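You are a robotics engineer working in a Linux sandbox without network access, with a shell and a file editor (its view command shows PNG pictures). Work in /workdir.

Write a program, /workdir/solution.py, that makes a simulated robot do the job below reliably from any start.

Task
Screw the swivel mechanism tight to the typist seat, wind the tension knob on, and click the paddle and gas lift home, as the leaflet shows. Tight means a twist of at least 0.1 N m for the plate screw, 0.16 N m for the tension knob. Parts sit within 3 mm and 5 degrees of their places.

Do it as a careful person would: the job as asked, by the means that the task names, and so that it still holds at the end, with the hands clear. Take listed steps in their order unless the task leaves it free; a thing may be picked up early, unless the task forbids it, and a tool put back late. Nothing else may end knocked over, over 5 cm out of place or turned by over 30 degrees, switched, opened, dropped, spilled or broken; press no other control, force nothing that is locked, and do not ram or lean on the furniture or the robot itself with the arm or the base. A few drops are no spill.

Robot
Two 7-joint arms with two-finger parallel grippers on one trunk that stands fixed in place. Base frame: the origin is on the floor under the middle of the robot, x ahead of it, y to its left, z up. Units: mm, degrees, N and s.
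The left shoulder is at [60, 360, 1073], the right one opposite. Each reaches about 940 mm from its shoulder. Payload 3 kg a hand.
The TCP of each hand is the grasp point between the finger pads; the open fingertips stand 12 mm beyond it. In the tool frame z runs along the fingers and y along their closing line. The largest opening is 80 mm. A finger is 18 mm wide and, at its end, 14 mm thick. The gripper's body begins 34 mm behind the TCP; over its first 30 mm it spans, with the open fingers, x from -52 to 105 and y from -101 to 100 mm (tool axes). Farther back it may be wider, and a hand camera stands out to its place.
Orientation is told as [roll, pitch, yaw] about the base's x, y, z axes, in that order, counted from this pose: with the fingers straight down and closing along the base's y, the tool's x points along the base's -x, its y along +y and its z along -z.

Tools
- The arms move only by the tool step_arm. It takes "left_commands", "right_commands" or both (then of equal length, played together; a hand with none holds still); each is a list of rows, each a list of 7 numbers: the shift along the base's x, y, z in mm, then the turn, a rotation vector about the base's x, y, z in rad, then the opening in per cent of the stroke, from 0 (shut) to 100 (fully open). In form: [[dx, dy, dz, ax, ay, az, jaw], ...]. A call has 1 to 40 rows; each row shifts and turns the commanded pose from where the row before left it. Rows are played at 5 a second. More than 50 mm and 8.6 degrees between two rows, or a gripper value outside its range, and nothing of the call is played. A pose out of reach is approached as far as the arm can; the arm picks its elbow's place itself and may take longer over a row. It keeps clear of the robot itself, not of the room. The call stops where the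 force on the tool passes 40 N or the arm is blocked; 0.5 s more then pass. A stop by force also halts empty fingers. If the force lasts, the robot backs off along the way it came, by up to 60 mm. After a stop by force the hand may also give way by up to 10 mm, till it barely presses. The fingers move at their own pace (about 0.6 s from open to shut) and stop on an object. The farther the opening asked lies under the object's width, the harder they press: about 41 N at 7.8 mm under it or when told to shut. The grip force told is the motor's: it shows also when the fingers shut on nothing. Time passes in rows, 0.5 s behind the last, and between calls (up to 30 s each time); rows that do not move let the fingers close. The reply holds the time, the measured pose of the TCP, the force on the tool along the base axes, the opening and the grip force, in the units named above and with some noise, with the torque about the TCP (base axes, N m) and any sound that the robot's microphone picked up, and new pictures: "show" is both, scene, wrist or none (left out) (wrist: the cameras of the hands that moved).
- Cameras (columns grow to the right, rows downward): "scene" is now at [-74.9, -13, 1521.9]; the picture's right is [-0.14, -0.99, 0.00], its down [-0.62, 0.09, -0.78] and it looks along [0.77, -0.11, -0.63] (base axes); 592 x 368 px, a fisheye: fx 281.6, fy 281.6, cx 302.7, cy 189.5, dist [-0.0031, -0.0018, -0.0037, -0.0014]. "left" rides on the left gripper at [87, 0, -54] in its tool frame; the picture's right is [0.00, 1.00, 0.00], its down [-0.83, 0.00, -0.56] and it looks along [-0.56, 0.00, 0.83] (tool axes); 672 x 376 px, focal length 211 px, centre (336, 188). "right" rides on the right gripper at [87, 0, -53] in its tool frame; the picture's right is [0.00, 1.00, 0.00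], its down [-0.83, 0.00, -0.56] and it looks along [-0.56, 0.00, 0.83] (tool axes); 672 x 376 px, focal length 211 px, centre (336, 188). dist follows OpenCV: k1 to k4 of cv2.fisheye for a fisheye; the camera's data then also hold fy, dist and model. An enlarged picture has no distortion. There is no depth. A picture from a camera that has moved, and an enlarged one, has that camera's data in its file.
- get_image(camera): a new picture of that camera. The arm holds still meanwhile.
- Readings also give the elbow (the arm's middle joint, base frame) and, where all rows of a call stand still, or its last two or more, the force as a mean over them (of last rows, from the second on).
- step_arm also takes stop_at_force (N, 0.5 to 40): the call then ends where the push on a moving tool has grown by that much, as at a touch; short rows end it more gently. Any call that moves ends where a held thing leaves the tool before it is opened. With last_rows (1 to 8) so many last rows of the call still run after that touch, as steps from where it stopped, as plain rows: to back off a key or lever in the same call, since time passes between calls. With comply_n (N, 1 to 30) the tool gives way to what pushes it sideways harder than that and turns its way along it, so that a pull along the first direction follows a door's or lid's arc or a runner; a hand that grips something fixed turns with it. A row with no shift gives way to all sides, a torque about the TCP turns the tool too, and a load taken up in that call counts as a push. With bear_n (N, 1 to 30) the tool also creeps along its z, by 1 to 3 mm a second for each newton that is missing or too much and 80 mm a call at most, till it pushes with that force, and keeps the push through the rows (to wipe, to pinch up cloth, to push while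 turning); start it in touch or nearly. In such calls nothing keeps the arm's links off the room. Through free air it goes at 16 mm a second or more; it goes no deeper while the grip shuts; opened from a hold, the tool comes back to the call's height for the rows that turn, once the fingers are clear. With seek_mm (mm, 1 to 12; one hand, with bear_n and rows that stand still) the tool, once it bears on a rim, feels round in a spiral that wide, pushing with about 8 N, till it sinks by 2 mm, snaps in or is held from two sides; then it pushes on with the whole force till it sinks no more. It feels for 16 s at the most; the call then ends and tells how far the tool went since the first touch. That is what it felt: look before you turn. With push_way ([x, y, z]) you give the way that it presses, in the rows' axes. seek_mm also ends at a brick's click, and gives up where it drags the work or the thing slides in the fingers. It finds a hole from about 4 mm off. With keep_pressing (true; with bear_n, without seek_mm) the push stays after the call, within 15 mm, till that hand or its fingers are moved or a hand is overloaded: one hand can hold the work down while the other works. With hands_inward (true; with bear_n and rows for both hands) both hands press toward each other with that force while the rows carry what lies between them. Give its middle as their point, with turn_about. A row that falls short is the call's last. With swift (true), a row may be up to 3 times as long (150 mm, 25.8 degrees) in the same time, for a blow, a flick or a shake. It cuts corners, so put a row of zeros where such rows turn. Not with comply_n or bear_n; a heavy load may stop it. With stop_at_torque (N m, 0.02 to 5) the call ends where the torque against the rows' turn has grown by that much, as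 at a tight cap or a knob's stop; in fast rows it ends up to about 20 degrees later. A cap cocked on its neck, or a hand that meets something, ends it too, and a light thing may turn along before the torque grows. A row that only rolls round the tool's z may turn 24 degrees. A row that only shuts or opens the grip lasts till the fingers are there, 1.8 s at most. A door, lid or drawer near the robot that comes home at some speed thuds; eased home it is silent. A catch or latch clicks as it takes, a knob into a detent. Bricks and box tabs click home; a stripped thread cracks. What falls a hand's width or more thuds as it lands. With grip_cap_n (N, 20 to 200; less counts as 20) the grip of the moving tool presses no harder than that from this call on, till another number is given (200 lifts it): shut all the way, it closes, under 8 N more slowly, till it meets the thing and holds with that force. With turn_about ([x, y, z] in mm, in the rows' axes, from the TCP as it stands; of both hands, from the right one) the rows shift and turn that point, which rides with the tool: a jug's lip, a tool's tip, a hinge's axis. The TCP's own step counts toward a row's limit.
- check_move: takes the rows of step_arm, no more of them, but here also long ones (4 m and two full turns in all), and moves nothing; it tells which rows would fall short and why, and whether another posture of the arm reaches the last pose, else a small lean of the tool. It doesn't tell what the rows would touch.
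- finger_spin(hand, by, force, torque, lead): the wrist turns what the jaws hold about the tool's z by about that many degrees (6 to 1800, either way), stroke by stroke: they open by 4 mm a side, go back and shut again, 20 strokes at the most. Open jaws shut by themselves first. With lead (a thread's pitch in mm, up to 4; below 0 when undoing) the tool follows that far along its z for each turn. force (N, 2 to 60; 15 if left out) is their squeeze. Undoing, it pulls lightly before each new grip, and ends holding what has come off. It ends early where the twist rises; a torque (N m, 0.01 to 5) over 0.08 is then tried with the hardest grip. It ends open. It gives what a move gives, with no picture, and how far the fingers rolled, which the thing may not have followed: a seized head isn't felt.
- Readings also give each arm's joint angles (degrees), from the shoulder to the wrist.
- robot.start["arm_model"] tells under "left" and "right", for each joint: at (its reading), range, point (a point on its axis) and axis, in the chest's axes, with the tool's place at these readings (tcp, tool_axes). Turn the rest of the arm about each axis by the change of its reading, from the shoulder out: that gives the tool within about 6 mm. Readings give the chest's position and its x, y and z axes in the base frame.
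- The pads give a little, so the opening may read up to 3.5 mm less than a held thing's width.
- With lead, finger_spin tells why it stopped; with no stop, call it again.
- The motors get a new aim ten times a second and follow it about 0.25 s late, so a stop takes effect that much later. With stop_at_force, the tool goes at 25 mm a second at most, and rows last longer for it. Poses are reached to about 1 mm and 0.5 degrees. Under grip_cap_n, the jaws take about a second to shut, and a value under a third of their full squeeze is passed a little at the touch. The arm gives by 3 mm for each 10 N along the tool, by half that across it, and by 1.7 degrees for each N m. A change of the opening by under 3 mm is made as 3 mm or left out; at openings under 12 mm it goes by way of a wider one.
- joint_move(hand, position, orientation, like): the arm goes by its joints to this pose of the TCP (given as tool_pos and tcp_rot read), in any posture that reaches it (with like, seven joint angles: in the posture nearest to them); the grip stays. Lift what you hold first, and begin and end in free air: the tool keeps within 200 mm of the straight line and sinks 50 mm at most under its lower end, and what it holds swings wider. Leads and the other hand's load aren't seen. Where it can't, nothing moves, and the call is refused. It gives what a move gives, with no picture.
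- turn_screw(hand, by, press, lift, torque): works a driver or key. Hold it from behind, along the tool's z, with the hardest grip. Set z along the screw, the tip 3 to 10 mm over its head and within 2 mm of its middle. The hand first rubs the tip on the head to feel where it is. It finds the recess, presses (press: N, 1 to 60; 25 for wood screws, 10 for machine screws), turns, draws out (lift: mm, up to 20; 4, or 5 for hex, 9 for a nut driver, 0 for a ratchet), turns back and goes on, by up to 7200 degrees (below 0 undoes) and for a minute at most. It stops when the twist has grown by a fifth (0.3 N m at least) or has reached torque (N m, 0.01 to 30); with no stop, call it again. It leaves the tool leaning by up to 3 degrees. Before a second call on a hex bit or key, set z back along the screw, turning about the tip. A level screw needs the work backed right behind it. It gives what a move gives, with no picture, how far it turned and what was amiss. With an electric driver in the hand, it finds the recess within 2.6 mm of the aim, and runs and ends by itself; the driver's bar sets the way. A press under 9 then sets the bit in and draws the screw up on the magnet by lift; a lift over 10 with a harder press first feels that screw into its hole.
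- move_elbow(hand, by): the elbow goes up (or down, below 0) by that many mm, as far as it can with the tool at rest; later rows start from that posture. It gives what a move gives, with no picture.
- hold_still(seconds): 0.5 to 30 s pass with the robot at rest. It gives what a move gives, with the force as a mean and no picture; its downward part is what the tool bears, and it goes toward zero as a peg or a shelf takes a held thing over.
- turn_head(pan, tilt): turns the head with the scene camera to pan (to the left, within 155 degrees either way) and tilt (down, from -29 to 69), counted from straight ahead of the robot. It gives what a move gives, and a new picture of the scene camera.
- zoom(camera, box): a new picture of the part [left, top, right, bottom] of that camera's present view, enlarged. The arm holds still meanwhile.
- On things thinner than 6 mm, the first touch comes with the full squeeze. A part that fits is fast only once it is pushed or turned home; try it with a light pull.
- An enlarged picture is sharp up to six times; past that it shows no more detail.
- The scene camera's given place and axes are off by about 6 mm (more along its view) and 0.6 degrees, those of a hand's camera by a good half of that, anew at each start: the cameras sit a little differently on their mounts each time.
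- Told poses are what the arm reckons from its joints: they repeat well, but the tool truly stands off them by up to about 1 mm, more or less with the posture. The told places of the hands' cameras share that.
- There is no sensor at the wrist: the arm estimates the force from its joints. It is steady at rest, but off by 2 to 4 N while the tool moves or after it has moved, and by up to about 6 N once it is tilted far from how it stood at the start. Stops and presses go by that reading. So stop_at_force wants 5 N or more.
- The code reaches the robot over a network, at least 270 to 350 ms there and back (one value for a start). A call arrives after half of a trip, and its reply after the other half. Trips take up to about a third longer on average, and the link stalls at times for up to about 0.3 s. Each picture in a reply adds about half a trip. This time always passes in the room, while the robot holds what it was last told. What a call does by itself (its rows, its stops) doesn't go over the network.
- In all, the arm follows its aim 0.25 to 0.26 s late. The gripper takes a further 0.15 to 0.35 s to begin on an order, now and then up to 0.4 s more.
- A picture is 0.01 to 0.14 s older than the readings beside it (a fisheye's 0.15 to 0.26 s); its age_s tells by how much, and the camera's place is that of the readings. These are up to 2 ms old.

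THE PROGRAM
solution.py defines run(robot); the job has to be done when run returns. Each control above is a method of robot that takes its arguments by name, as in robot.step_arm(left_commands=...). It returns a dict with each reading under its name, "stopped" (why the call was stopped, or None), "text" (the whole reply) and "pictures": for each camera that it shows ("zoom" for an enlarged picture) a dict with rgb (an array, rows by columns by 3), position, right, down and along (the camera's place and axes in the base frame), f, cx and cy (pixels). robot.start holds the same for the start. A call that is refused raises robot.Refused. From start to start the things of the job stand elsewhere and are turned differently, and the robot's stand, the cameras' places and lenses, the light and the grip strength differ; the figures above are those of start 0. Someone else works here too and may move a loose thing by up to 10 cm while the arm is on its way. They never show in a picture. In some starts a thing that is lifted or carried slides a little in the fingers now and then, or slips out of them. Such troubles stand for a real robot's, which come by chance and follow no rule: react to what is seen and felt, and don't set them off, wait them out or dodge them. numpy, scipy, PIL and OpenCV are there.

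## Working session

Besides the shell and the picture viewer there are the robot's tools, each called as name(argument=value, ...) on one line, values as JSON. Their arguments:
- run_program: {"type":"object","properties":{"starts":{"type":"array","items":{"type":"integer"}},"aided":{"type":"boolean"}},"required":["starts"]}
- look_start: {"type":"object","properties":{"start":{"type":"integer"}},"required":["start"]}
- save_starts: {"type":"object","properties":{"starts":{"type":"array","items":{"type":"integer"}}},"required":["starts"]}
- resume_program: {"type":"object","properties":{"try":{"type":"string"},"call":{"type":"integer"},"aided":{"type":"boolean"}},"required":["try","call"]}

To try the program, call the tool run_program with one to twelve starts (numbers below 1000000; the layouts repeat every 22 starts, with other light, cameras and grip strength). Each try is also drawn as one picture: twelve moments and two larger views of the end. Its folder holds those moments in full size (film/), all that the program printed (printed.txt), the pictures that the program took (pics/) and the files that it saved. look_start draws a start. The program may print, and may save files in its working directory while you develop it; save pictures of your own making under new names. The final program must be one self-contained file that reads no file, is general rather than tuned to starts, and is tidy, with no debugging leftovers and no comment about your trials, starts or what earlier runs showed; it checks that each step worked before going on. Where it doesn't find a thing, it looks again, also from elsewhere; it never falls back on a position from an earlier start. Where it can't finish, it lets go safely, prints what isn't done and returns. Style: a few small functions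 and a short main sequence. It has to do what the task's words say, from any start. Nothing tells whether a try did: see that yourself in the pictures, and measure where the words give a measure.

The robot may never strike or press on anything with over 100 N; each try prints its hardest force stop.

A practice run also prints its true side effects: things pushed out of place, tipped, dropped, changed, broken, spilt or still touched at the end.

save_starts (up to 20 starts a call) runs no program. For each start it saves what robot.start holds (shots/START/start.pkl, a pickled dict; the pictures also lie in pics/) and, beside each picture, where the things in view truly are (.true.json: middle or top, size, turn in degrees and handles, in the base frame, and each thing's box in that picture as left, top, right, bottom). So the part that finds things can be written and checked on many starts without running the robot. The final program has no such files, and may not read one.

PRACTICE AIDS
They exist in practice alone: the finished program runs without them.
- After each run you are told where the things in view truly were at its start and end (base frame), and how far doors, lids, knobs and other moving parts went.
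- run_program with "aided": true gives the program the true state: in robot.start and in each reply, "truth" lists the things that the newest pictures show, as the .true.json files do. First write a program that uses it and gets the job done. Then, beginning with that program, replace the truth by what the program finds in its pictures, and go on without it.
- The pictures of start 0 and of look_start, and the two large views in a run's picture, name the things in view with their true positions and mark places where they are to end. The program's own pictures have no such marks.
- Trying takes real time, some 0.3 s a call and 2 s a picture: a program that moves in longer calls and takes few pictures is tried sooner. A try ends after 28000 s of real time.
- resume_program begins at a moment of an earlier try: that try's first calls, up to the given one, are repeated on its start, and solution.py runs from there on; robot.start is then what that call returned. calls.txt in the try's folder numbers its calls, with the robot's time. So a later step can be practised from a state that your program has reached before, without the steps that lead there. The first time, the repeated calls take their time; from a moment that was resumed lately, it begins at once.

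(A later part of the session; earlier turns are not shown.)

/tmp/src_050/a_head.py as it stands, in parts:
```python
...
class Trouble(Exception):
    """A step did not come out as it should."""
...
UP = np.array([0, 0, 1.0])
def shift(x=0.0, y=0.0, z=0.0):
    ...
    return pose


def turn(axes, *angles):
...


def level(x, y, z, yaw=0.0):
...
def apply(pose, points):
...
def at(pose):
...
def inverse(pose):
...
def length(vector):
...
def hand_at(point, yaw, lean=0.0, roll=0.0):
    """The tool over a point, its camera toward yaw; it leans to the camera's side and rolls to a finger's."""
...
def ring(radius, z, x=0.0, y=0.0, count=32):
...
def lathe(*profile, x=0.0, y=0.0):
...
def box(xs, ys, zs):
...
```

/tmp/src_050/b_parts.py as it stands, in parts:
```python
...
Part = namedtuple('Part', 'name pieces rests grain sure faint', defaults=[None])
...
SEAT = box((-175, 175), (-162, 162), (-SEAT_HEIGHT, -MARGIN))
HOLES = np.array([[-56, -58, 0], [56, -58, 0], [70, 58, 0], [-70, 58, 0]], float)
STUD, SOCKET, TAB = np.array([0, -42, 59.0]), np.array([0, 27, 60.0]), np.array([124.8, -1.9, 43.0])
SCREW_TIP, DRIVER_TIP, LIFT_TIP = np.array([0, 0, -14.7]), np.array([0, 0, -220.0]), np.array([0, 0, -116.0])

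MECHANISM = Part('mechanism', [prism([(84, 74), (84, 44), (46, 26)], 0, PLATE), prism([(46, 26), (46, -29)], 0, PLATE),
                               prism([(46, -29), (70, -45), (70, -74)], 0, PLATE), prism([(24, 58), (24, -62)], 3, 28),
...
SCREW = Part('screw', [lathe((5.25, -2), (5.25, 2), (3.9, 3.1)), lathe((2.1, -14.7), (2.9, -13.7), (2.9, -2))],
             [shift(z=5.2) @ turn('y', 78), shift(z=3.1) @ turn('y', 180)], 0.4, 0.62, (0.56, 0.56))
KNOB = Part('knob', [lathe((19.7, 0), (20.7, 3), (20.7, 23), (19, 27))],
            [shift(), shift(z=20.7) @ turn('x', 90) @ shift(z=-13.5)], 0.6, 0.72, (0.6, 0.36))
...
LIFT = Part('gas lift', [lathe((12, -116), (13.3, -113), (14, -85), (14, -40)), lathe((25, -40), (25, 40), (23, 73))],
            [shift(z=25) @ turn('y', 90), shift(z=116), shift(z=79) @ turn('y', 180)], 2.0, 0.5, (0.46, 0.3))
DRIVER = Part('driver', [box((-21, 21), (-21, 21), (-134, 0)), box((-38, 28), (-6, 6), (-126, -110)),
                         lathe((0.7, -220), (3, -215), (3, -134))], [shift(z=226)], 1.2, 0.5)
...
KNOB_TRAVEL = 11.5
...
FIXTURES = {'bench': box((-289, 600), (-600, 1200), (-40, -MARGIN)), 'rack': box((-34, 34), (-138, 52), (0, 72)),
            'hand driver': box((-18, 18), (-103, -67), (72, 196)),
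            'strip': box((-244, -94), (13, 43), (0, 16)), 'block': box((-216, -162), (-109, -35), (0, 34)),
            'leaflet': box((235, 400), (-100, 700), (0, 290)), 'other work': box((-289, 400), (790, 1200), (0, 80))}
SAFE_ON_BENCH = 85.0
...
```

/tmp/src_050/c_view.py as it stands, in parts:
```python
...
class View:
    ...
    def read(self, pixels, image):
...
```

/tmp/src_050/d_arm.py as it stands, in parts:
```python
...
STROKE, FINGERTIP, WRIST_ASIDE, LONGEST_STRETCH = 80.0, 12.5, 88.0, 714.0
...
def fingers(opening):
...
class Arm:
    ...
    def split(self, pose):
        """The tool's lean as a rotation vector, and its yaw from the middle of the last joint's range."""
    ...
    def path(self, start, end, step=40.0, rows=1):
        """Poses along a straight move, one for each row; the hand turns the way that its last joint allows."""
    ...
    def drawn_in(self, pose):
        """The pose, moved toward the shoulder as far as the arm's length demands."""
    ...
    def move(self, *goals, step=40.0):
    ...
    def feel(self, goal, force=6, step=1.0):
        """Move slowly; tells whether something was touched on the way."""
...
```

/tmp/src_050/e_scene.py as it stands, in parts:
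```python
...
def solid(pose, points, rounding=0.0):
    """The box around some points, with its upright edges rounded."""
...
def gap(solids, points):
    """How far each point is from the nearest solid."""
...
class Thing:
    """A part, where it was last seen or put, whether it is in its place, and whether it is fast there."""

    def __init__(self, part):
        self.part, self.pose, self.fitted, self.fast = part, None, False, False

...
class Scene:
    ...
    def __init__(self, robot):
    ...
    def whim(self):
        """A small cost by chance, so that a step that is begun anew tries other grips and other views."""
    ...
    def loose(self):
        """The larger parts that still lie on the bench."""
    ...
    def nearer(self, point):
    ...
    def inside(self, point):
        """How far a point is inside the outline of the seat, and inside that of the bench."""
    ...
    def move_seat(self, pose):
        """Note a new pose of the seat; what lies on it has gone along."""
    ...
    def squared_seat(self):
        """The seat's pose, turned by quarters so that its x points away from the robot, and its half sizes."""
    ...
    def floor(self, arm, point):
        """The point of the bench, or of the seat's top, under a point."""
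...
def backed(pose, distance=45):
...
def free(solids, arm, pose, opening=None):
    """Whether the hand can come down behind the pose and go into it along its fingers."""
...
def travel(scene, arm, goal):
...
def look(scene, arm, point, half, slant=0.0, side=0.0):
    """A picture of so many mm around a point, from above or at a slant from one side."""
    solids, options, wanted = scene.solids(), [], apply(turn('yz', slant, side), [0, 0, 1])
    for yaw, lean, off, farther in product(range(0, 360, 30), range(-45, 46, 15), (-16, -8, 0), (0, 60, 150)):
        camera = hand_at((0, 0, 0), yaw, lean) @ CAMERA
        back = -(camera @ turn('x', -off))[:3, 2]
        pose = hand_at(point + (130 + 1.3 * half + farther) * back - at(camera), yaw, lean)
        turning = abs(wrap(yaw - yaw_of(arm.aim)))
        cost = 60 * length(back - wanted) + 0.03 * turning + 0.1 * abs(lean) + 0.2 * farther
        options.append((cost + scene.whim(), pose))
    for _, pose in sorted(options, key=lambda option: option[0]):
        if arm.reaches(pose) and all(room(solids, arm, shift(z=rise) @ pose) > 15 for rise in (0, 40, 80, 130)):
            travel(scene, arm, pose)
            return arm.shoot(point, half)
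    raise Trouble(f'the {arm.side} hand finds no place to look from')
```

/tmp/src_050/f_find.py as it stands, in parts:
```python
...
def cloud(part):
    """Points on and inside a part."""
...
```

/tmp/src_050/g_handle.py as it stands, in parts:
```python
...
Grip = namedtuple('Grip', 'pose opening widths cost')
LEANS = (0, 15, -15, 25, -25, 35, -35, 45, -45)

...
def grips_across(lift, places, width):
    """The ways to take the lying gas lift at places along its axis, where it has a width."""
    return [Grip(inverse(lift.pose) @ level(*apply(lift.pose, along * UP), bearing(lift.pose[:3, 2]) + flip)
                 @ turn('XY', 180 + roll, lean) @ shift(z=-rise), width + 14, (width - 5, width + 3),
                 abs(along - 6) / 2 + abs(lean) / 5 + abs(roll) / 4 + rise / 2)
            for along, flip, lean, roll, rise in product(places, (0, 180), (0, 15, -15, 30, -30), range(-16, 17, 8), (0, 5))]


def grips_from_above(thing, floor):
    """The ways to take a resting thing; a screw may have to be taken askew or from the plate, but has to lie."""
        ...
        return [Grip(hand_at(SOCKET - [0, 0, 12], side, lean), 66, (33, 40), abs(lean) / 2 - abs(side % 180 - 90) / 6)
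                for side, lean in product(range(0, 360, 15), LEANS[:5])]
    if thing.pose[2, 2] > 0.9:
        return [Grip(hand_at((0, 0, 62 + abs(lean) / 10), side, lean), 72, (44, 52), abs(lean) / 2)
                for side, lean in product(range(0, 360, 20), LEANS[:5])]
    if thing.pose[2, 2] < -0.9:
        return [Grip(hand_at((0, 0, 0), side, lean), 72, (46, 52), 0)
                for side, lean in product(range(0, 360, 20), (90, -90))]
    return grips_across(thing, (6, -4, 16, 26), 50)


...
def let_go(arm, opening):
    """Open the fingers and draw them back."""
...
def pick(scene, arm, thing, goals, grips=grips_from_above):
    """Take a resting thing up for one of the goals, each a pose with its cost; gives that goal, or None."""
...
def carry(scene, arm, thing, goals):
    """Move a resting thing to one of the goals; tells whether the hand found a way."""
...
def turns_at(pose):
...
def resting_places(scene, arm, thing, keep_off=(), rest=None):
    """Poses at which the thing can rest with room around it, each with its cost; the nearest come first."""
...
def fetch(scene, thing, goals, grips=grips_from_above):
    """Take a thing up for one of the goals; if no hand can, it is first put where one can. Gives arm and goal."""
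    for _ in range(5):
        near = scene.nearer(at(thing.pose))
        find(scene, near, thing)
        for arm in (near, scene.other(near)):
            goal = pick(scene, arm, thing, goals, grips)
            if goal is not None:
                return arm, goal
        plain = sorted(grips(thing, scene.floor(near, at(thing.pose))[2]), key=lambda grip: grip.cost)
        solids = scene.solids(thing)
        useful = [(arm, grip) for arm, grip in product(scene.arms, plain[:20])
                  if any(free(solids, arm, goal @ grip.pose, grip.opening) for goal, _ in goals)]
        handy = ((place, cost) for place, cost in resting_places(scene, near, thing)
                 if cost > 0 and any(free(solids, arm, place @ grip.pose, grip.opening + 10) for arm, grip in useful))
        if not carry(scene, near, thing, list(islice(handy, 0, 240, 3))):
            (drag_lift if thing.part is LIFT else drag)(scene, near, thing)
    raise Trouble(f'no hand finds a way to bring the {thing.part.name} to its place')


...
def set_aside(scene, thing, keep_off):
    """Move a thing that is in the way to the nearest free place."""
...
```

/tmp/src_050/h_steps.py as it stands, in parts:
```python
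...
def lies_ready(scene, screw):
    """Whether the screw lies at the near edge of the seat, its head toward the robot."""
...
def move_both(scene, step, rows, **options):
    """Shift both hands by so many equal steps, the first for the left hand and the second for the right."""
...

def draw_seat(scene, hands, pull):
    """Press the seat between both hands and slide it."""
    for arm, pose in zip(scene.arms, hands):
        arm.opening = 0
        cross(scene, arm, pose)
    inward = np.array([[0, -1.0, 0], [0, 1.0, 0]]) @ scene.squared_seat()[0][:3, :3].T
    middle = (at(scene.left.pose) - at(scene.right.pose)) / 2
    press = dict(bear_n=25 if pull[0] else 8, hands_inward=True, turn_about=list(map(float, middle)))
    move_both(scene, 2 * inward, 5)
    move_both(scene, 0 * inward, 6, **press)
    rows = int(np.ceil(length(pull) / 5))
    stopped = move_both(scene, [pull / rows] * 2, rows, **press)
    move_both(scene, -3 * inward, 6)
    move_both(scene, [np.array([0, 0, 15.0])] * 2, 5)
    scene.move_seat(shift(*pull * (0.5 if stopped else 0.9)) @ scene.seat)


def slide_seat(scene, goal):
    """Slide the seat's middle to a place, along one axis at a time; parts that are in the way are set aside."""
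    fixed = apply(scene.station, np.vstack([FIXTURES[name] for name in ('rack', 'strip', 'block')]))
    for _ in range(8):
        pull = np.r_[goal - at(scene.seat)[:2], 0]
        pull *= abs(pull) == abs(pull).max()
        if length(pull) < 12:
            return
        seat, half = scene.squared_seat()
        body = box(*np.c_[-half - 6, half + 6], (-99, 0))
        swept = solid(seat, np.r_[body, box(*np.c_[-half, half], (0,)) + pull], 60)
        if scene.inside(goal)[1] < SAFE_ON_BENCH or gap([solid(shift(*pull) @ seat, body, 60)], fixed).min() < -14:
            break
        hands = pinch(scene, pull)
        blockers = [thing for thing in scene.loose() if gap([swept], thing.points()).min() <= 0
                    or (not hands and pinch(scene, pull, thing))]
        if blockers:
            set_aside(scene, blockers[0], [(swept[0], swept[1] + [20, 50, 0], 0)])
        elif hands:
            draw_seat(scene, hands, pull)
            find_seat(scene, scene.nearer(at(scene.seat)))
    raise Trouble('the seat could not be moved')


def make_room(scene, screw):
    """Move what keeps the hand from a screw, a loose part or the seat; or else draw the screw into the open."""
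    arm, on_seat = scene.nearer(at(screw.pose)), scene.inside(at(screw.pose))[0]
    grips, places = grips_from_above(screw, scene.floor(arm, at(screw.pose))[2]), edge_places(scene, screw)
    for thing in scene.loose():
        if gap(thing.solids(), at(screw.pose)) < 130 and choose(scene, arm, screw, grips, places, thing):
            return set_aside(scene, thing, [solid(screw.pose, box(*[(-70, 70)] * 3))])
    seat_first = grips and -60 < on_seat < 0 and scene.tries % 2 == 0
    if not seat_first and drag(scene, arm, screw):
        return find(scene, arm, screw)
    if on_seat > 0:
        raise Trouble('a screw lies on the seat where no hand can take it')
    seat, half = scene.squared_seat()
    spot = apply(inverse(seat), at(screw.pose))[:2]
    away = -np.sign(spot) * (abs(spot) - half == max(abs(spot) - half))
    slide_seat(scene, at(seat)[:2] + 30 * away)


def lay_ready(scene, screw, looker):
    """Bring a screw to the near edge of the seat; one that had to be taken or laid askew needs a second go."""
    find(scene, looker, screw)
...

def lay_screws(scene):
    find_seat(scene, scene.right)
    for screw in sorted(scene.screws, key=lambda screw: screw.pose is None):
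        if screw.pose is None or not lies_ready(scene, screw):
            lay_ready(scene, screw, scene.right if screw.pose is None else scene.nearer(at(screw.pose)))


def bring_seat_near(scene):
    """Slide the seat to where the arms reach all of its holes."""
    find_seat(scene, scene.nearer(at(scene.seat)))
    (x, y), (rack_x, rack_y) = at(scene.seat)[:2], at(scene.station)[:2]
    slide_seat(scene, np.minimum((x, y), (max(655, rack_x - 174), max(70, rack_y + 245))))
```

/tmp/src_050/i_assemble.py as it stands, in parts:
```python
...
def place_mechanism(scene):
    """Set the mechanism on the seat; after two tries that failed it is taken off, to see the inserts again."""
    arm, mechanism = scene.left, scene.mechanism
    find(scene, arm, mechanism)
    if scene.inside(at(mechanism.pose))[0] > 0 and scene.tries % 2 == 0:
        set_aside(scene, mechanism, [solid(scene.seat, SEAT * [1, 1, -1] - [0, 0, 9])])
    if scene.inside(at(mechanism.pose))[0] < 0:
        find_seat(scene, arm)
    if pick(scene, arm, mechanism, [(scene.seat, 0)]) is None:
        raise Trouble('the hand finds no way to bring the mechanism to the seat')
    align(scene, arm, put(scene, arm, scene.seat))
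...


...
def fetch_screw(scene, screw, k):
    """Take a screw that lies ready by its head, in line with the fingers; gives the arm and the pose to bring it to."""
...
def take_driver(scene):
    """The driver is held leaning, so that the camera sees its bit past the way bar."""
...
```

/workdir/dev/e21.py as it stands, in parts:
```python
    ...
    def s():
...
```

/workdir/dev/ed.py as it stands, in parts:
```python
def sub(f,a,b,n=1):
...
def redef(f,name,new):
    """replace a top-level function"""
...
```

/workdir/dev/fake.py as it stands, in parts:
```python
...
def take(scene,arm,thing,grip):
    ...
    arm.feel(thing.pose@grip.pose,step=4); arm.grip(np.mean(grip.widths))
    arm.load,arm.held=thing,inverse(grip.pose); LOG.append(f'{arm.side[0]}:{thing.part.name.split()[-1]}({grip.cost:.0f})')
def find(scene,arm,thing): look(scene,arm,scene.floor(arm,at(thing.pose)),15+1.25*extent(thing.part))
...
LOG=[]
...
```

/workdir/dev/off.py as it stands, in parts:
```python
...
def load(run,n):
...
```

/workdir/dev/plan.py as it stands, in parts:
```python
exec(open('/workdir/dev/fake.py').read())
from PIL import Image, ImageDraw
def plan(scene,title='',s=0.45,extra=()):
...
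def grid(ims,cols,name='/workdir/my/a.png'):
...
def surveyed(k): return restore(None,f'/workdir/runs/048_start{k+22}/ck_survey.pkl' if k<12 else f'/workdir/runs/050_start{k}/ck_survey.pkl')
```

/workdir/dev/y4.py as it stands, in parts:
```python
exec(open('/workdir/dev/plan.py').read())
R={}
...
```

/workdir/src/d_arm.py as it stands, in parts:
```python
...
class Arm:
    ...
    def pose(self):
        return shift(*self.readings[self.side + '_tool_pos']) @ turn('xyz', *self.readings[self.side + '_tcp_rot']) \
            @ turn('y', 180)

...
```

```bash
cd /workdir && cat dev/ed.py && cat > /tmp/p1.py <<'EOF'
import sys; sys.path.insert(0,'/workdir/dev')
from ed import *
G,H='/workdir/src/g_handle.py','/workdir/src/h_steps.py'
redef(G,'drag','''def takeable(scene, arm, thing, pose, *but):
    """Whether some grip from above would be free if the thing rested at the pose, were it not for some others."""
    solids, ghost = scene.solids(thing, *but), Thing(thing.part, pose)
    return any(free(solids, arm, pose @ grip.pose, grip.opening)
               for grip in grips_from_above(ghost, scene.floor(arm, at(pose))[2]))


def pulls_into_open(scene, arm, thing):
    """The straight pulls that a thing has room for, the best first; the gas lift only slides lengthwise."""
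    points, walls, pulls, edge = thing.points(), scene.walls(thing), ring(35, 0, count=16), 20
    if thing.part is LIFT:
        points = apply(thing.pose, LIFT_SKIN) + 7 * UP
        pulls, edge = np.outer(np.r_[-160:0:20, 20:161:20], thing.pose[:3, 2] * [1, 1, 0]), 35
    least = min(gap(walls, points).min(), 2) - 1

    def cost(pull):
        if thing.part is not LIFT:
            return max(length(at(thing.pose) + pull - arm.shoulder) - 800, 0) - min(gap(walls, points + pull).min(), 25)
        solids, grips = scene.solids(thing), grips_across(thing, (8,), 50)[::2]
        ways = sum(free(solids, arm, shift(*pull) @ thing.pose @ grip.pose, grip.opening) for grip in grips)
        return length(pull) / 20 - 3 * min(ways, 5)
    return sorted((pull for pull in pulls if max(scene.inside(at(thing.pose) + pull)) > edge
                   and all(gap(walls, points + share * pull).min() > least for share in np.linspace(0.2, 1, 5))),
                  key=lambda pull: cost(pull) + scene.whim())


def drag(scene, arm, thing):
    """Press shut fingers on a thing that no grip can take where it lies, and draw it nearer and into the open."""
    points, solids = thing.points(), scene.solids(thing)
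    top = points[points[:, 2] > points[:, 2].max() - 1.5].mean(0)
    offsets = np.outer((0, -20, 20, -33, 33), thing.pose[:3, 2]) if thing.part is LIFT else \\
        np.r_[[[0, 0, 0]], ring(13 if thing.part is KNOB else 5, 0, count=8)]
    for pull, lean, offset, yaw in product(pulls_into_open(scene, arm, thing)[:4], LEANS, offsets, range(0, 360, 15)):
        ends = apply(hand_at((0, 0, 0), yaw, lean), fingers(0))
        hand = hand_at(top + offset - ends[ends[:, 2] < ends[:, 2].min() + 0.5].mean(0), yaw, lean)
        if all(free(solids, arm, shift(*share * pull) @ hand, 0) for share in (0, 1, 0.5, 0.25, 0.75)):
            arm.opening = 0
            travel(scene, arm, backed(hand))
            arm.move(arm.drawn_in(shift(z=8) @ hand), step=8)
            if arm.feel(shift(z=-6) @ hand):
                arm.press(8, arm.path(arm.aim, shift(*pull) @ arm.aim, 4))
                thing.pose = shift(*pull) @ thing.pose
            let_go(arm, 0)
            return True
    return False
''')
redef(G,'set_aside','''def set_aside(scene, thing, *keep_off):
    """Move a thing that is in the way to the nearest free place on the bench."""
    keep_off += (solid(scene.seat, SEAT * [1, 1, -1] - [0, 0, 9]),)
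    places = list(islice(resting_places(scene, scene.nearer(at(thing.pose)), thing, keep_off), 0, 600, 5))
    put(scene, *fetch(scene, thing, places))
''')
sub(G,"""        if not carry(scene, near, thing, list(islice(handy, 0, 240, 3))):
            (drag_lift if thing.part is LIFT else drag)(scene, near, thing)
""","""        if not carry(scene, near, thing, list(islice(handy, 0, 240, 3))) and not drag(scene, near, thing):
            break
""")
sub(G,"return grips_across(thing, (6, -4, 16, 26), 50)","return grips_across(thing, (8, -2, 18), 50)")
sub(G,"abs(along - 6) / 2","abs(along - 8) / 2")
sub(G,"range(-16, 17, 8), (0, 5))]","range(-16, 17, 8), (0, 4, 8))]")
sub('/workdir/src/b_parts.py',"DRIVER = Part(","LIFT_SKIN = lathe(*((25 if z > -45 else 14, z) for z in range(-116, 74, 9)))\nDRIVER = Part(")
sub('/workdir/src/e_scene.py',"""    def __init__(self, part):
        self.part, self.pose, self.fitted, self.fast = part, None, False, False""","""    def __init__(self, part, pose=None):
        self.part, self.pose, self.fitted, self.fast = part, pose, False, False""")
sub('/workdir/src/i_assemble.py',"set_aside(scene, mechanism, [solid(scene.seat, SEAT * [1, 1, -1] - [0, 0, 9])])","set_aside(scene, mechanism)")
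redef(H,'pinch','''def seat_holds(scene, pull, *but):
    """Poses of both shut hands from which they have room to slide the seat so far; or None.

    To draw it near they press on its top, for any other way they take it between them.
    """
    seat, half = scene.squared_seat()
    solids, on_top = scene.solids('seat', *but), pull[0] < 0
    for ahead, roll in product((-50, -75, -98, -25, 0, 30), (0, 15, 30)):
        poses = [[seat @ shift(ahead, arm.sign * (half[1] + (-50 if on_top else 19)), 0 if on_top else -22)
                  @ turn('y', -roll) @ hand_at((0, 0, FINGERTIP), yaw * arm.sign) for yaw in (90, -90)[::1 if on_top else -1]]
                 for arm in scene.arms]
        hands = [[pose for pose in each if all(free(solids, arm, shift(*share * pull) @ pose, 0) for share in SHARES)]
                 for arm, each in zip(scene.arms, poses)]
        if all(hands):
            return [each[0] for each in hands]
    return None
''')
redef(H,'draw_seat','''def draw_seat(scene, hands, pull):
    """Press both hands on the seat and slide it; the arms give, so they go a little farther than it should."""
    inward = np.array([[0, -1.0, 0], [0, 1.0, 0]]) @ scene.squared_seat()[0][:3, :3].T
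    way, rows = np.array([-UP, -UP]) if pull[0] < 0 else inward, int(np.ceil(length(pull) / 4))
    for arm, pose in zip(scene.arms, hands):
        arm.opening = 0
        cross(scene, arm, shift(z=12 * (pull[0] < 0)) @ pose)
    middle = list(map(float, (at(scene.left.pose) - at(scene.right.pose)) / 2))
    press = dict(bear_n=15, push_way=[0, 0, -1]) if pull[0] < 0 else \\
        dict(bear_n=25 if pull[0] else 8, hands_inward=True, turn_about=middle)
    move_both(scene, 2 * way, 5)
    move_both(scene, 0 * way, 6, **press)
    stopped = move_both(scene, [pull / rows] * 2, min(rows + 3, 40), **press)
    move_both(scene, -3 * way, 6)
    move_both(scene, [15 * UP] * 2, 5)
    scene.move_seat(shift(*pull * (0.5 if stopped else 0.95)) @ scene.seat)
''')
redef(H,'slide_seat','''def seat_meets(scene, pull, points, least):
    """Whether the seat comes nearer to some points than the least gap, and than it is now, when it is slid."""
    body = SEAT * [1, 1, 2] + 50 * UP
    gaps = [gap([solid(shift(*share * pull) @ scene.seat, body, 60)], points).min() for share in SHARES]
    return min(gaps) < min(gaps[0] - 1, least)


def can_slide(scene, pull):
    fixed = apply(scene.station, np.vstack([FIXTURES[name] for name in ('rack', 'strip', 'block')]))
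    return scene.inside(at(scene.seat) + pull)[1] > SAFE_ON_BENCH and not seat_meets(scene, pull, fixed, -8)


def slide_seat(scene, goal):
    """Slide the seat's middle to a place, along one axis at a time; parts that are in the way are set aside."""
    for _ in range(8):
        pull = np.r_[goal - at(scene.seat)[:2], 0]
        pull *= abs(pull) == abs(pull).max()
        if length(pull) < 12:
            return
        if not can_slide(scene, pull):
            break
        hands = seat_holds(scene, pull)
        blockers = [thing for thing in scene.loose() if seat_meets(scene, pull, thing.points(), 6)
                    or (not hands and seat_holds(scene, pull, thing))]
        if blockers:
            set_aside(scene, blockers[0], *(solid(shift(*share * pull) @ scene.seat, SEAT * [1.3, 1.1, 1]) for share in SHARES))
        elif hands:
            draw_seat(scene, hands, pull)
            find_seat(scene, scene.nearer(at(scene.seat)))
    raise Trouble('the seat could not be moved')
''')
redef(H,'make_room','''def make_room(scene, screw):
    """Move what keeps the hand from a screw, a loose part or the seat; or else draw the screw into the open."""
    arm, (seat, half) = scene.nearer(at(screw.pose)), scene.squared_seat()
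    spot = apply(inverse(seat), at(screw.pose)) * [1, 1, 0]
    beyond = abs(spot) - np.r_[half, 999]
    away = -30 * np.sign(spot) * (beyond == beyond.max())
    near = [thing for thing in scene.loose() if gap(thing.solids(), at(screw.pose)) < 130]
    culprits = [thing for thing in near if takeable(scene, arm, screw, thing)]
    slides = 0 < beyond.max() < 110 and can_slide(scene, away)
    if not culprits and slides and scene.tries % 2 == 0 and takeable(scene, arm, screw, 'seat'):
        slide_seat(scene, (at(seat) + away)[:2])
    elif not culprits and drag(scene, arm, screw):
        find(scene, arm, screw)
    elif near:
        set_aside(scene, (culprits + near)[0], solid(screw.pose, box(*[(-90, 90)] * 3)))
    elif slides:
        slide_seat(scene, (at(seat) + away)[:2])
    else:
        raise Trouble('a screw lies where no hand can take it')
''')
sub(G,'''def takeable(scene, arm, thing, pose, *but):
    """Whether some grip from above would be free if the thing rested at the pose, were it not for some others."""
    solids, ghost = scene.solids(thing, *but), Thing(thing.part, pose)
    return any(free(solids, arm, pose @ grip.pose, grip.opening)
               for grip in grips_from_above(ghost, scene.floor(arm, at(pose))[2]))
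''','''def takeable(scene, arm, thing, *but):
    """Whether some grip on a resting thing is free, if some of the things around it were away."""
    solids = scene.solids(*but)
    return any(free(solids, arm, thing.pose @ grip.pose, grip.opening)
               for grip in grips_from_above(thing, scene.floor(arm, at(thing.pose))[2]))
''')
sub('/workdir/src/e_scene.py',"""    def __init__(self, part, pose=None):
        self.part, self.pose, self.fitted, self.fast = part, pose, False, False""","""    def __init__(self, part):
        self.part, self.pose, self.fitted, self.fast = part, None, False, False""")
redef(H,'lay_screws','''def lay_screws(scene):
    """Those that can be taken as they lie come first, those that have not been seen come last."""
    def rank(screw):
        return 2 if screw.pose is None else not takeable(scene, scene.right, screw)
    find_seat(scene, scene.right)
    for _ in scene.screws:
        waiting = [screw for screw in scene.screws if screw.pose is None or not lies_ready(scene, screw)]
        if waiting:
            screw = min(waiting, key=rank)
            lay_ready(scene, screw, scene.right if screw.pose is None else scene.nearer(at(screw.pose)))
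''')
sub(G,"LEANS = (","SHARES = (0, 1, 0.5, 0.25, 0.75)\nLEANS = (")
sub(G,"for share in (0, 1, 0.5, 0.25, 0.75)):","for share in SHARES):")
sub(G,"for share in np.linspace(0.2, 1, 5))),","for share in SHARES)),")
EOF
python3 /tmp/p1.py && cat > dev/sim.py <<'EOF'
# fast planner test: no perception, no travel
exec(open('/workdir/dev/plan.py').read())
import copy
def cross(scene,arm,goal): arm.aim=goal; r=arm.robot.r; r[arm.side+'_tool_pos']=at(goal); r[arm.side+'_tcp_rot']=Rotation.from_matrix((goal@turn('y',-180))[:3,:3]).as_euler('xyz',degrees=True); arm.readings.update(r)
def get_ready(scene,arm): pass
def can_visit(scene,arm,*p): return True
def find(scene,arm,t): pass
def find_seat(scene,arm): pass
def take(scene,arm,thing,grip):
    arm.opening=grip.opening; cross(scene,arm,thing.pose@grip.pose); arm.opening=np.mean(grip.widths)
    arm.load,arm.held=thing,inverse(grip.pose); LOG.append(f'{arm.side[0]}:{thing.part.name.split()[-1]}({grip.cost:.0f})')
def put(scene,arm,goal): arm.load.pose=goal; arm.load=None; return arm.aim
def close_on(arm,thing,grip): arm.load,arm.held=thing,inverse(grip.pose); LOG.append('rod')
def draw_seat(scene,hands,pull): LOG.append(f'seat{pull[:2].round().astype(int)}'); scene.move_seat(shift(*pull)@scene.seat)
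def bare(scene):
    for a in scene.arms: a.load=None
def random_scene(seed):
    rng=np.random.default_rng(seed); s=surveyed(1); U=rng.uniform
    s.station=shift(805,rng.choice([-363,-313,-263,-213,-163]),740); s.driver.pose=s.station@DRIVER.rests[0]; o=at(s.station)
    for t in (s.mechanism,s.knob,s.paddle,s.lift,*s.screws): t.pose=None
    fixed=apply(s.station,np.vstack([FIXTURES[n] for n in('rack','strip')]))
    while True:
        s.seat=level(*o+[U(-100,-28),U(226,306),55],-90+np.clip(rng.normal(0,4),-9,9))
        if gap([solid(s.seat,SEAT*[1,1,2]+[0,0,50],60)],fixed).min()>0: break
    def place(t,xs,ys,rest,least,pts=None):
        for _ in range(5000):
            p=level(*o+[U(*xs),U(*ys),0],U(0,360))@rest
            P=apply(p,cloud(t.part)) if pts is None else pts(p)
            if s.inside(at(p))[0]<0 and gap(s.walls(t,at(p)),P).min()>least: t.pose=p; return
        raise Exception('no place')
    place(s.mechanism,(-190,-85),(555,640),shift(-24),19); place(s.knob,(-10,140),(465,715),shift(),22); place(s.paddle,(-36,130),(520,665),shift(0,-29),26)
    place(s.lift,(-265,-66),(-161,0),LIFT.rests[1] if rng.random()<.1 else LIFT.rests[0]@shift(z=18.5),1,lambda p:apply(p,LIFT_SKIN)+[0,0,6])
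    for t in s.screws:
        while t.pose is None or gap([solid(s.lift.pose,LIFT.pieces[1])],t.points()).min()<5:
            lift,s.lift.pose=s.lift.pose,None; place(t,(-280,-60),(-163,340),shift(5.7)@SCREW.rests[0],rng.choice([2,12,12,15,18])); s.lift.pose=lift
    return s
def mech(scene):
    m=scene.mechanism
    if pick(scene,scene.left,m,[(scene.seat,0)]) is None: raise Trouble('mechanism')
    put(scene,scene.left,scene.seat); m.fitted=True
def screws(scene):
    for k in np.argsort(apply(scene.seat, HOLES)[:, 1]):
        foot = apply(scene.mechanism.pose, HOLES[k]); screw = min((each for each in scene.screws if not each.fitted), key=lambda each: length(at(each.pose) - foot))
        arm,goal=fetch_screw(scene,screw,k); put(scene,arm,shift(*foot+9*UP)); screw.fitted=True
def driver(scene):
    take_driver(scene); scene.right.load=None
def knob(scene):
    stud = scene.mechanism.pose @ shift(*STUD); arm,goal=fetch(scene,scene.knob,turns_at(stud),upright_grips); put(scene,arm,shift(z=-KNOB_TRAVEL)@goal)
def paddle(scene):
    tab = scene.mechanism.pose @ shift(*TAB); arm,goal=fetch(scene,scene.paddle,[(tab @ turn('z', -90), 0)], side_grips); put(scene,arm,shift(z=-17)@goal)
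def lift(scene):
    put(scene,*fetch(scene, scene.lift, turns_at(shift(*apply(scene.mechanism.pose, SOCKET) - LIFT_TIP - 30 * UP))))
def find_driver(scene): pass
def simulate(name,scene,steps=None,tries=3):
    out=[]; t0=time.time(); first=plan(scene,name,.42)
    for step in steps or (lay_screws,bring_seat_near,mech,screws,driver,knob,paddle,lift):
        for scene.tries in range(tries):
            LOG.clear()
            try: step(scene); err=None
            except Trouble as e: err=e; bare(scene)
            if step not in(mech,screws,driver) or err: out.append(' '.join(LOG)+(f' !{err}' if err else ''))
            if not err: break
        if err: break
    print(name,'FAIL '+step.__name__ if err else 'ok',round(time.time()-t0),'|'.join(out).replace('screw','s')[:420],flush=True)
    if err: grid([first,plan(scene,name+' end',.42)],2,f'/tmp/fail_{name}.png'); pickle.dump(scene.tries,open('/tmp/x','wb'))
    return scene
def get(name): return surveyed(int(name)) if name.isdigit() else random_scene(int(name[1:]))
if sys.argv[0].endswith('sim.py'):
    for name in sys.argv[1:]: simulate(name,get(name))
EOF
export OMP_NUM_THREADS=1; (timeout 550 python3 dev/sim.py 12 13 14 18 0 > /tmp/o1 2>&1 &) ; timeout 550 python3 dev/sim.py 20 21 19 7 6 > /tmp/o2 2>&1; sleep 5; cat /tmp/o1 /tmp/o2
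```

```text
def sub(f,a,b,n=1):
    f='/workdir/'+f; s=open(f).read(); assert s.count(a)>=1,(f,a); open(f,'w').write(s.replace(a,b,n))
def redef(f,name,new):
    """replace a top-level function"""
    import re
    f='/workdir/'+f; s=open(f).read(); m=re.search(r'^def '+name+r'\(.*?(?=^\S|\Z)',s,re.S|re.M); assert m,name
    tail='\n\n' if m.end()<len(s) else ''
    open(f,'w').write(s[:m.start()]+(new.strip('\n')+'\n'+tail if new.strip() else '')+s[m.end():])
python3.13: can't open file '/workdir/dev/sim.py': [Errno 2] No such file or directory
python3.13: can't open file '/workdir/dev/sim.py': [Errno 2] No such file or directoryTraceback (most recent call last):
  File "/tmp/p1.py", line 4, in <module>
    redef(G,'drag','''def takeable(scene, arm, thing, pose, *but):
    ~~~~~^^^^^^^^^^^^^^^^^^^^^^^^^^^^^^^^^^^^^^^^^^^^^^^^^^^^^^^^^
        """Whether some grip from above would be free if the thing rested at the pose, were it not for some others."""
        ^^^^^^^^^^^^^^^^^^^^^^^^^^^^^^^^^^^^^^^^^^^^^^^^^^^^^^^^^^^^^^^^^^^^^^^^^^^^^^^^^^^^^^^^^^^^^^^^^^^^^^^^^^^^^^
    ...<42 lines>...
        return False
        ^^^^^^^^^^^^
    ''')
    ^^^^
  File "/workdir/dev/ed.py", line 6, in redef
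    f='/workdir/'+f; s=open(f).read(); m=re.search(r'^def '+name+r'\(.*?(?=^\S|\Z)',s,re.S|re.M); assert m,name
                       ~~~~^^^
FileNotFoundError: [Errno 2] No such file or directory: '/workdir//workdir/src/g_handle.py'
```

```bash
cd /workdir && sed -i "s#f='/workdir/'+f;#f='/workdir/'+f.replace('/workdir/','');#" dev/ed.py && python3 /tmp/p1.py; cat > dev/sim.py <<'EOF'
# fast planner test: no perception, no travel
exec(open('/workdir/dev/plan.py').read())
import copy
def cross(scene,arm,goal): arm.aim=goal; r=arm.robot.r; r[arm.side+'_tool_pos']=at(goal); r[arm.side+'_tcp_rot']=Rotation.from_matrix((goal@turn('y',-180))[:3,:3]).as_euler('xyz',degrees=True); arm.readings.update(r)
def get_ready(scene,arm): pass
def can_visit(scene,arm,*p): return True
def find(scene,arm,t): pass
def find_seat(scene,arm): pass
def take(scene,arm,thing,grip):
    arm.opening=grip.opening; cross(scene,arm,thing.pose@grip.pose); arm.opening=np.mean(grip.widths)
    arm.load,arm.held=thing,inverse(grip.pose); LOG.append(f'{arm.side[0]}:{thing.part.name.split()[-1]}({grip.cost:.0f})')
def put(scene,arm,goal): arm.load.pose=goal; arm.load=None; return arm.aim
def close_on(arm,thing,grip): arm.load,arm.held=thing,inverse(grip.pose); LOG.append('rod')
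def draw_seat(scene,hands,pull): LOG.append(f'seat{pull[:2].round().astype(int)}'); scene.move_seat(shift(*pull)@scene.seat)
def bare(scene):
    for a in scene.arms: a.load=None
def random_scene(seed):
    rng=np.random.default_rng(seed); s=surveyed(1); U=rng.uniform
    s.station=shift(805,rng.choice([-363,-313,-263,-213,-163]),740); s.driver.pose=s.station@DRIVER.rests[0]; o=at(s.station)
    for t in (s.mechanism,s.knob,s.paddle,s.lift,*s.screws): t.pose=None
    fixed=apply(s.station,np.vstack([FIXTURES[n] for n in('rack','strip')]))
    while True:
        s.seat=level(*o+[U(-100,-28),U(226,306),55],-90+np.clip(rng.normal(0,4),-9,9))
        if gap([solid(s.seat,SEAT*[1,1,2]+[0,0,50],60)],fixed).min()>0: break
    def place(t,xs,ys,rest,least,pts=None):
        for _ in range(5000):
            p=level(*o+[U(*xs),U(*ys),0],U(0,360))@rest
            P=apply(p,cloud(t.part)) if pts is None else pts(p)
            if s.inside(at(p))[0]<0 and gap(s.walls(t,at(p)),P).min()>least: t.pose=p; return
        raise Exception('no place')
    place(s.mechanism,(-190,-85),(555,640),shift(-24),19); place(s.knob,(-10,140),(465,715),shift(),22); place(s.paddle,(-36,130),(520,665),shift(0,-29),26)
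    place(s.lift,(-265,-66),(-161,0),LIFT.rests[1] if rng.random()<.1 else LIFT.rests[0]@shift(z=18.5),1,lambda p:apply(p,LIFT_SKIN)+[0,0,6])
    for t in s.screws:
        while t.pose is None or gap([solid(s.lift.pose,LIFT.pieces[1])],t.points()).min()<5:
            lift,s.lift.pose=s.lift.pose,None; place(t,(-280,-60),(-163,340),shift(5.7)@SCREW.rests[0],rng.choice([2,12,12,15,18])); s.lift.pose=lift
    return s
def mech(scene):
    m=scene.mechanism
    if pick(scene,scene.left,m,[(scene.seat,0)]) is None: raise Trouble('mechanism')
    put(scene,scene.left,scene.seat); m.fitted=True
def screws(scene):
    for k in np.argsort(apply(scene.seat, HOLES)[:, 1]):
        foot = apply(scene.mechanism.pose, HOLES[k]); screw = min((each for each in scene.screws if not each.fitted), key=lambda each: length(at(each.pose) - foot))
        arm,goal=fetch_screw(scene,screw,k); put(scene,arm,shift(*foot+9*UP)); screw.fitted=True
def driver(scene):
    take_driver(scene); scene.right.load=None
def knob(scene):
    stud = scene.mechanism.pose @ shift(*STUD); arm,goal=fetch(scene,scene.knob,turns_at(stud),upright_grips); put(scene,arm,shift(z=-KNOB_TRAVEL)@goal)
def paddle(scene):
    tab = scene.mechanism.pose @ shift(*TAB); arm,goal=fetch(scene,scene.paddle,[(tab @ turn('z', -90), 0)], side_grips); put(scene,arm,shift(z=-17)@goal)
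def lift(scene):
    put(scene,*fetch(scene, scene.lift, turns_at(shift(*apply(scene.mechanism.pose, SOCKET) - LIFT_TIP - 30 * UP))))
def find_driver(scene): pass
def simulate(name,scene,steps=None,tries=3):
    out=[]; t0=time.time(); first=plan(scene,name,.42)
    for step in steps or (lay_screws,bring_seat_near,mech,screws,driver,knob,paddle,lift):
        for scene.tries in range(tries):
            LOG.clear()
            try: step(scene); err=None
            except Trouble as e: err=e; bare(scene)
            if step not in(mech,screws,driver) or err: out.append(' '.join(LOG)+(f' !{err}' if err else ''))
            if not err: break
        if err: break
    print(name,'FAIL '+step.__name__ if err else 'ok',round(time.time()-t0),'|'.join(out).replace('screw','s')[:420],flush=True)
    if err: grid([first,plan(scene,name+' end',.42)],2,f'/tmp/fail_{name}.png')
    return scene
def get(name): return surveyed(int(name)) if name.isdigit() else random_scene(int(name[1:]))
if sys.argv[0].endswith('sim.py'):
    for name in sys.argv[1:]: simulate(name,get(name))
EOF
export OMP_NUM_THREADS=1; timeout 550 python3 dev/sim.py 12 13 14 18 0 > /tmp/o1 2>&1 & OMP_NUM_THREADS=1 timeout 550 python3 dev/sim.py 20 21 19 7 6 > /tmp/o2 2>&1; wait; cat /tmp/o1 /tmp/o2
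```

```text
12 ok 28 r:s(0) r:s(26) r:s(13) seat[ 0 30] r:s(35)|seat[-94   0]|l:knob(8) l:knob(0)|l:paddle(21) l:paddle(10)|drag gas lift True r:lift(11)
13 ok 25 r:s(1) r:s(29) r:s(6) seat[ 0 30] l:mechanism(-15) drag knob True l:knob(18) seat[ 0 30] seat[ 0 30] r:s(7)|seat[-115    0] seat[   0 -104]|l:knob(0)|l:paddle(24) l:paddle(10)|r:lift(5)
14 ok 18 r:s(25) r:s(2) r:s(6) seat[ 0 30] r:s(24)|seat[-116    0]|l:knob(26) l:knob(0)|l:paddle(17) l:paddle(7)|r:lift(5)
18 ok 47 r:s(0) r:s(0) r:s(17) drag gas lift True drag gas lift True drag gas lift True drag gas lift True drag gas lift True !no hand finds a way to bring the gas lift to its place|r:s(15)|seat[-63   0]|l:knob(0)|l:paddle(18) l:paddle(2)|r:lift(9)
0 FAIL lift 39 r:s(0) r:s(30) r:s(0) r:s(14)|seat[-101    0]|l:knob(8) l:knob(0)|l:paddle(2) l:paddle(10)|drag gas lift False !no hand finds a way to bring the gas lift to its place|drag gas lift False !no hand finds a way to bring the gas lift to its place|drag gas lift False !no hand finds a way to bring the gas lift to its place
20 ok 26 r:s(6) r:s(8) seat[ 0 30] r:s(8) drag s True r:s(26)|seat[-76   0] seat[  0 -58]|l:knob(18) l:knob(0)|l:paddle(21) l:paddle(7)|r:lift(16)
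21 ok 15 r:s(22) r:s(4) r:s(10) r:s(11)|seat[-121    0]|l:knob(0)|l:paddle(2)|drag gas lift True r:lift(0)
19 ok 15 r:s(23) r:s(1) r:s(0) r:s(11)|seat[-103    0]|l:knob(0)|l:paddle(2)|drag gas lift True r:lift(11)
7 FAIL lift 40 r:s(1) r:s(0) r:s(1) r:s(5)|seat[-83   0]|l:knob(0)|l:paddle(10) r:paddle(17)|drag gas lift True drag gas lift False !no hand finds a way to bring the gas lift to its place|drag gas lift False !no hand finds a way to bring the gas lift to its place|drag gas lift False !no hand finds a way to bring the gas lift to its place
6 ok 12 r:s(0) r:s(46) r:s(0) r:s(1)|seat[-110    0]|l:knob(8) l:knob(8)|l:paddle(21) l:paddle(10)|r:lift(11)
```

```bash
cd /workdir; ls; wc -l src/*.py; cat dev/build.sh
```

```text
__pycache__
dev
my
pics
runs
shots
solution.py
src
start0
  106 src/a_head.py
   51 src/b_parts.py
  205 src/c_view.py
  174 src/d_arm.py
  184 src/e_scene.py
  277 src/f_find.py
  327 src/g_handle.py
  161 src/h_steps.py
  230 src/i_assemble.py
   95 src/j_finish.py
   59 src/k_main.py
 1869 total
#!/bin/bash
# dev/build.sh experiment.py  -> solution.py for practice; without argument the plain program
cd /workdir
if [ -z "$1" ]; then cat src/*.py > solution.py; else cat src/*.py dev/hooks.py "$@" > solution.py; fi
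python3 -m py_compile solution.py
```

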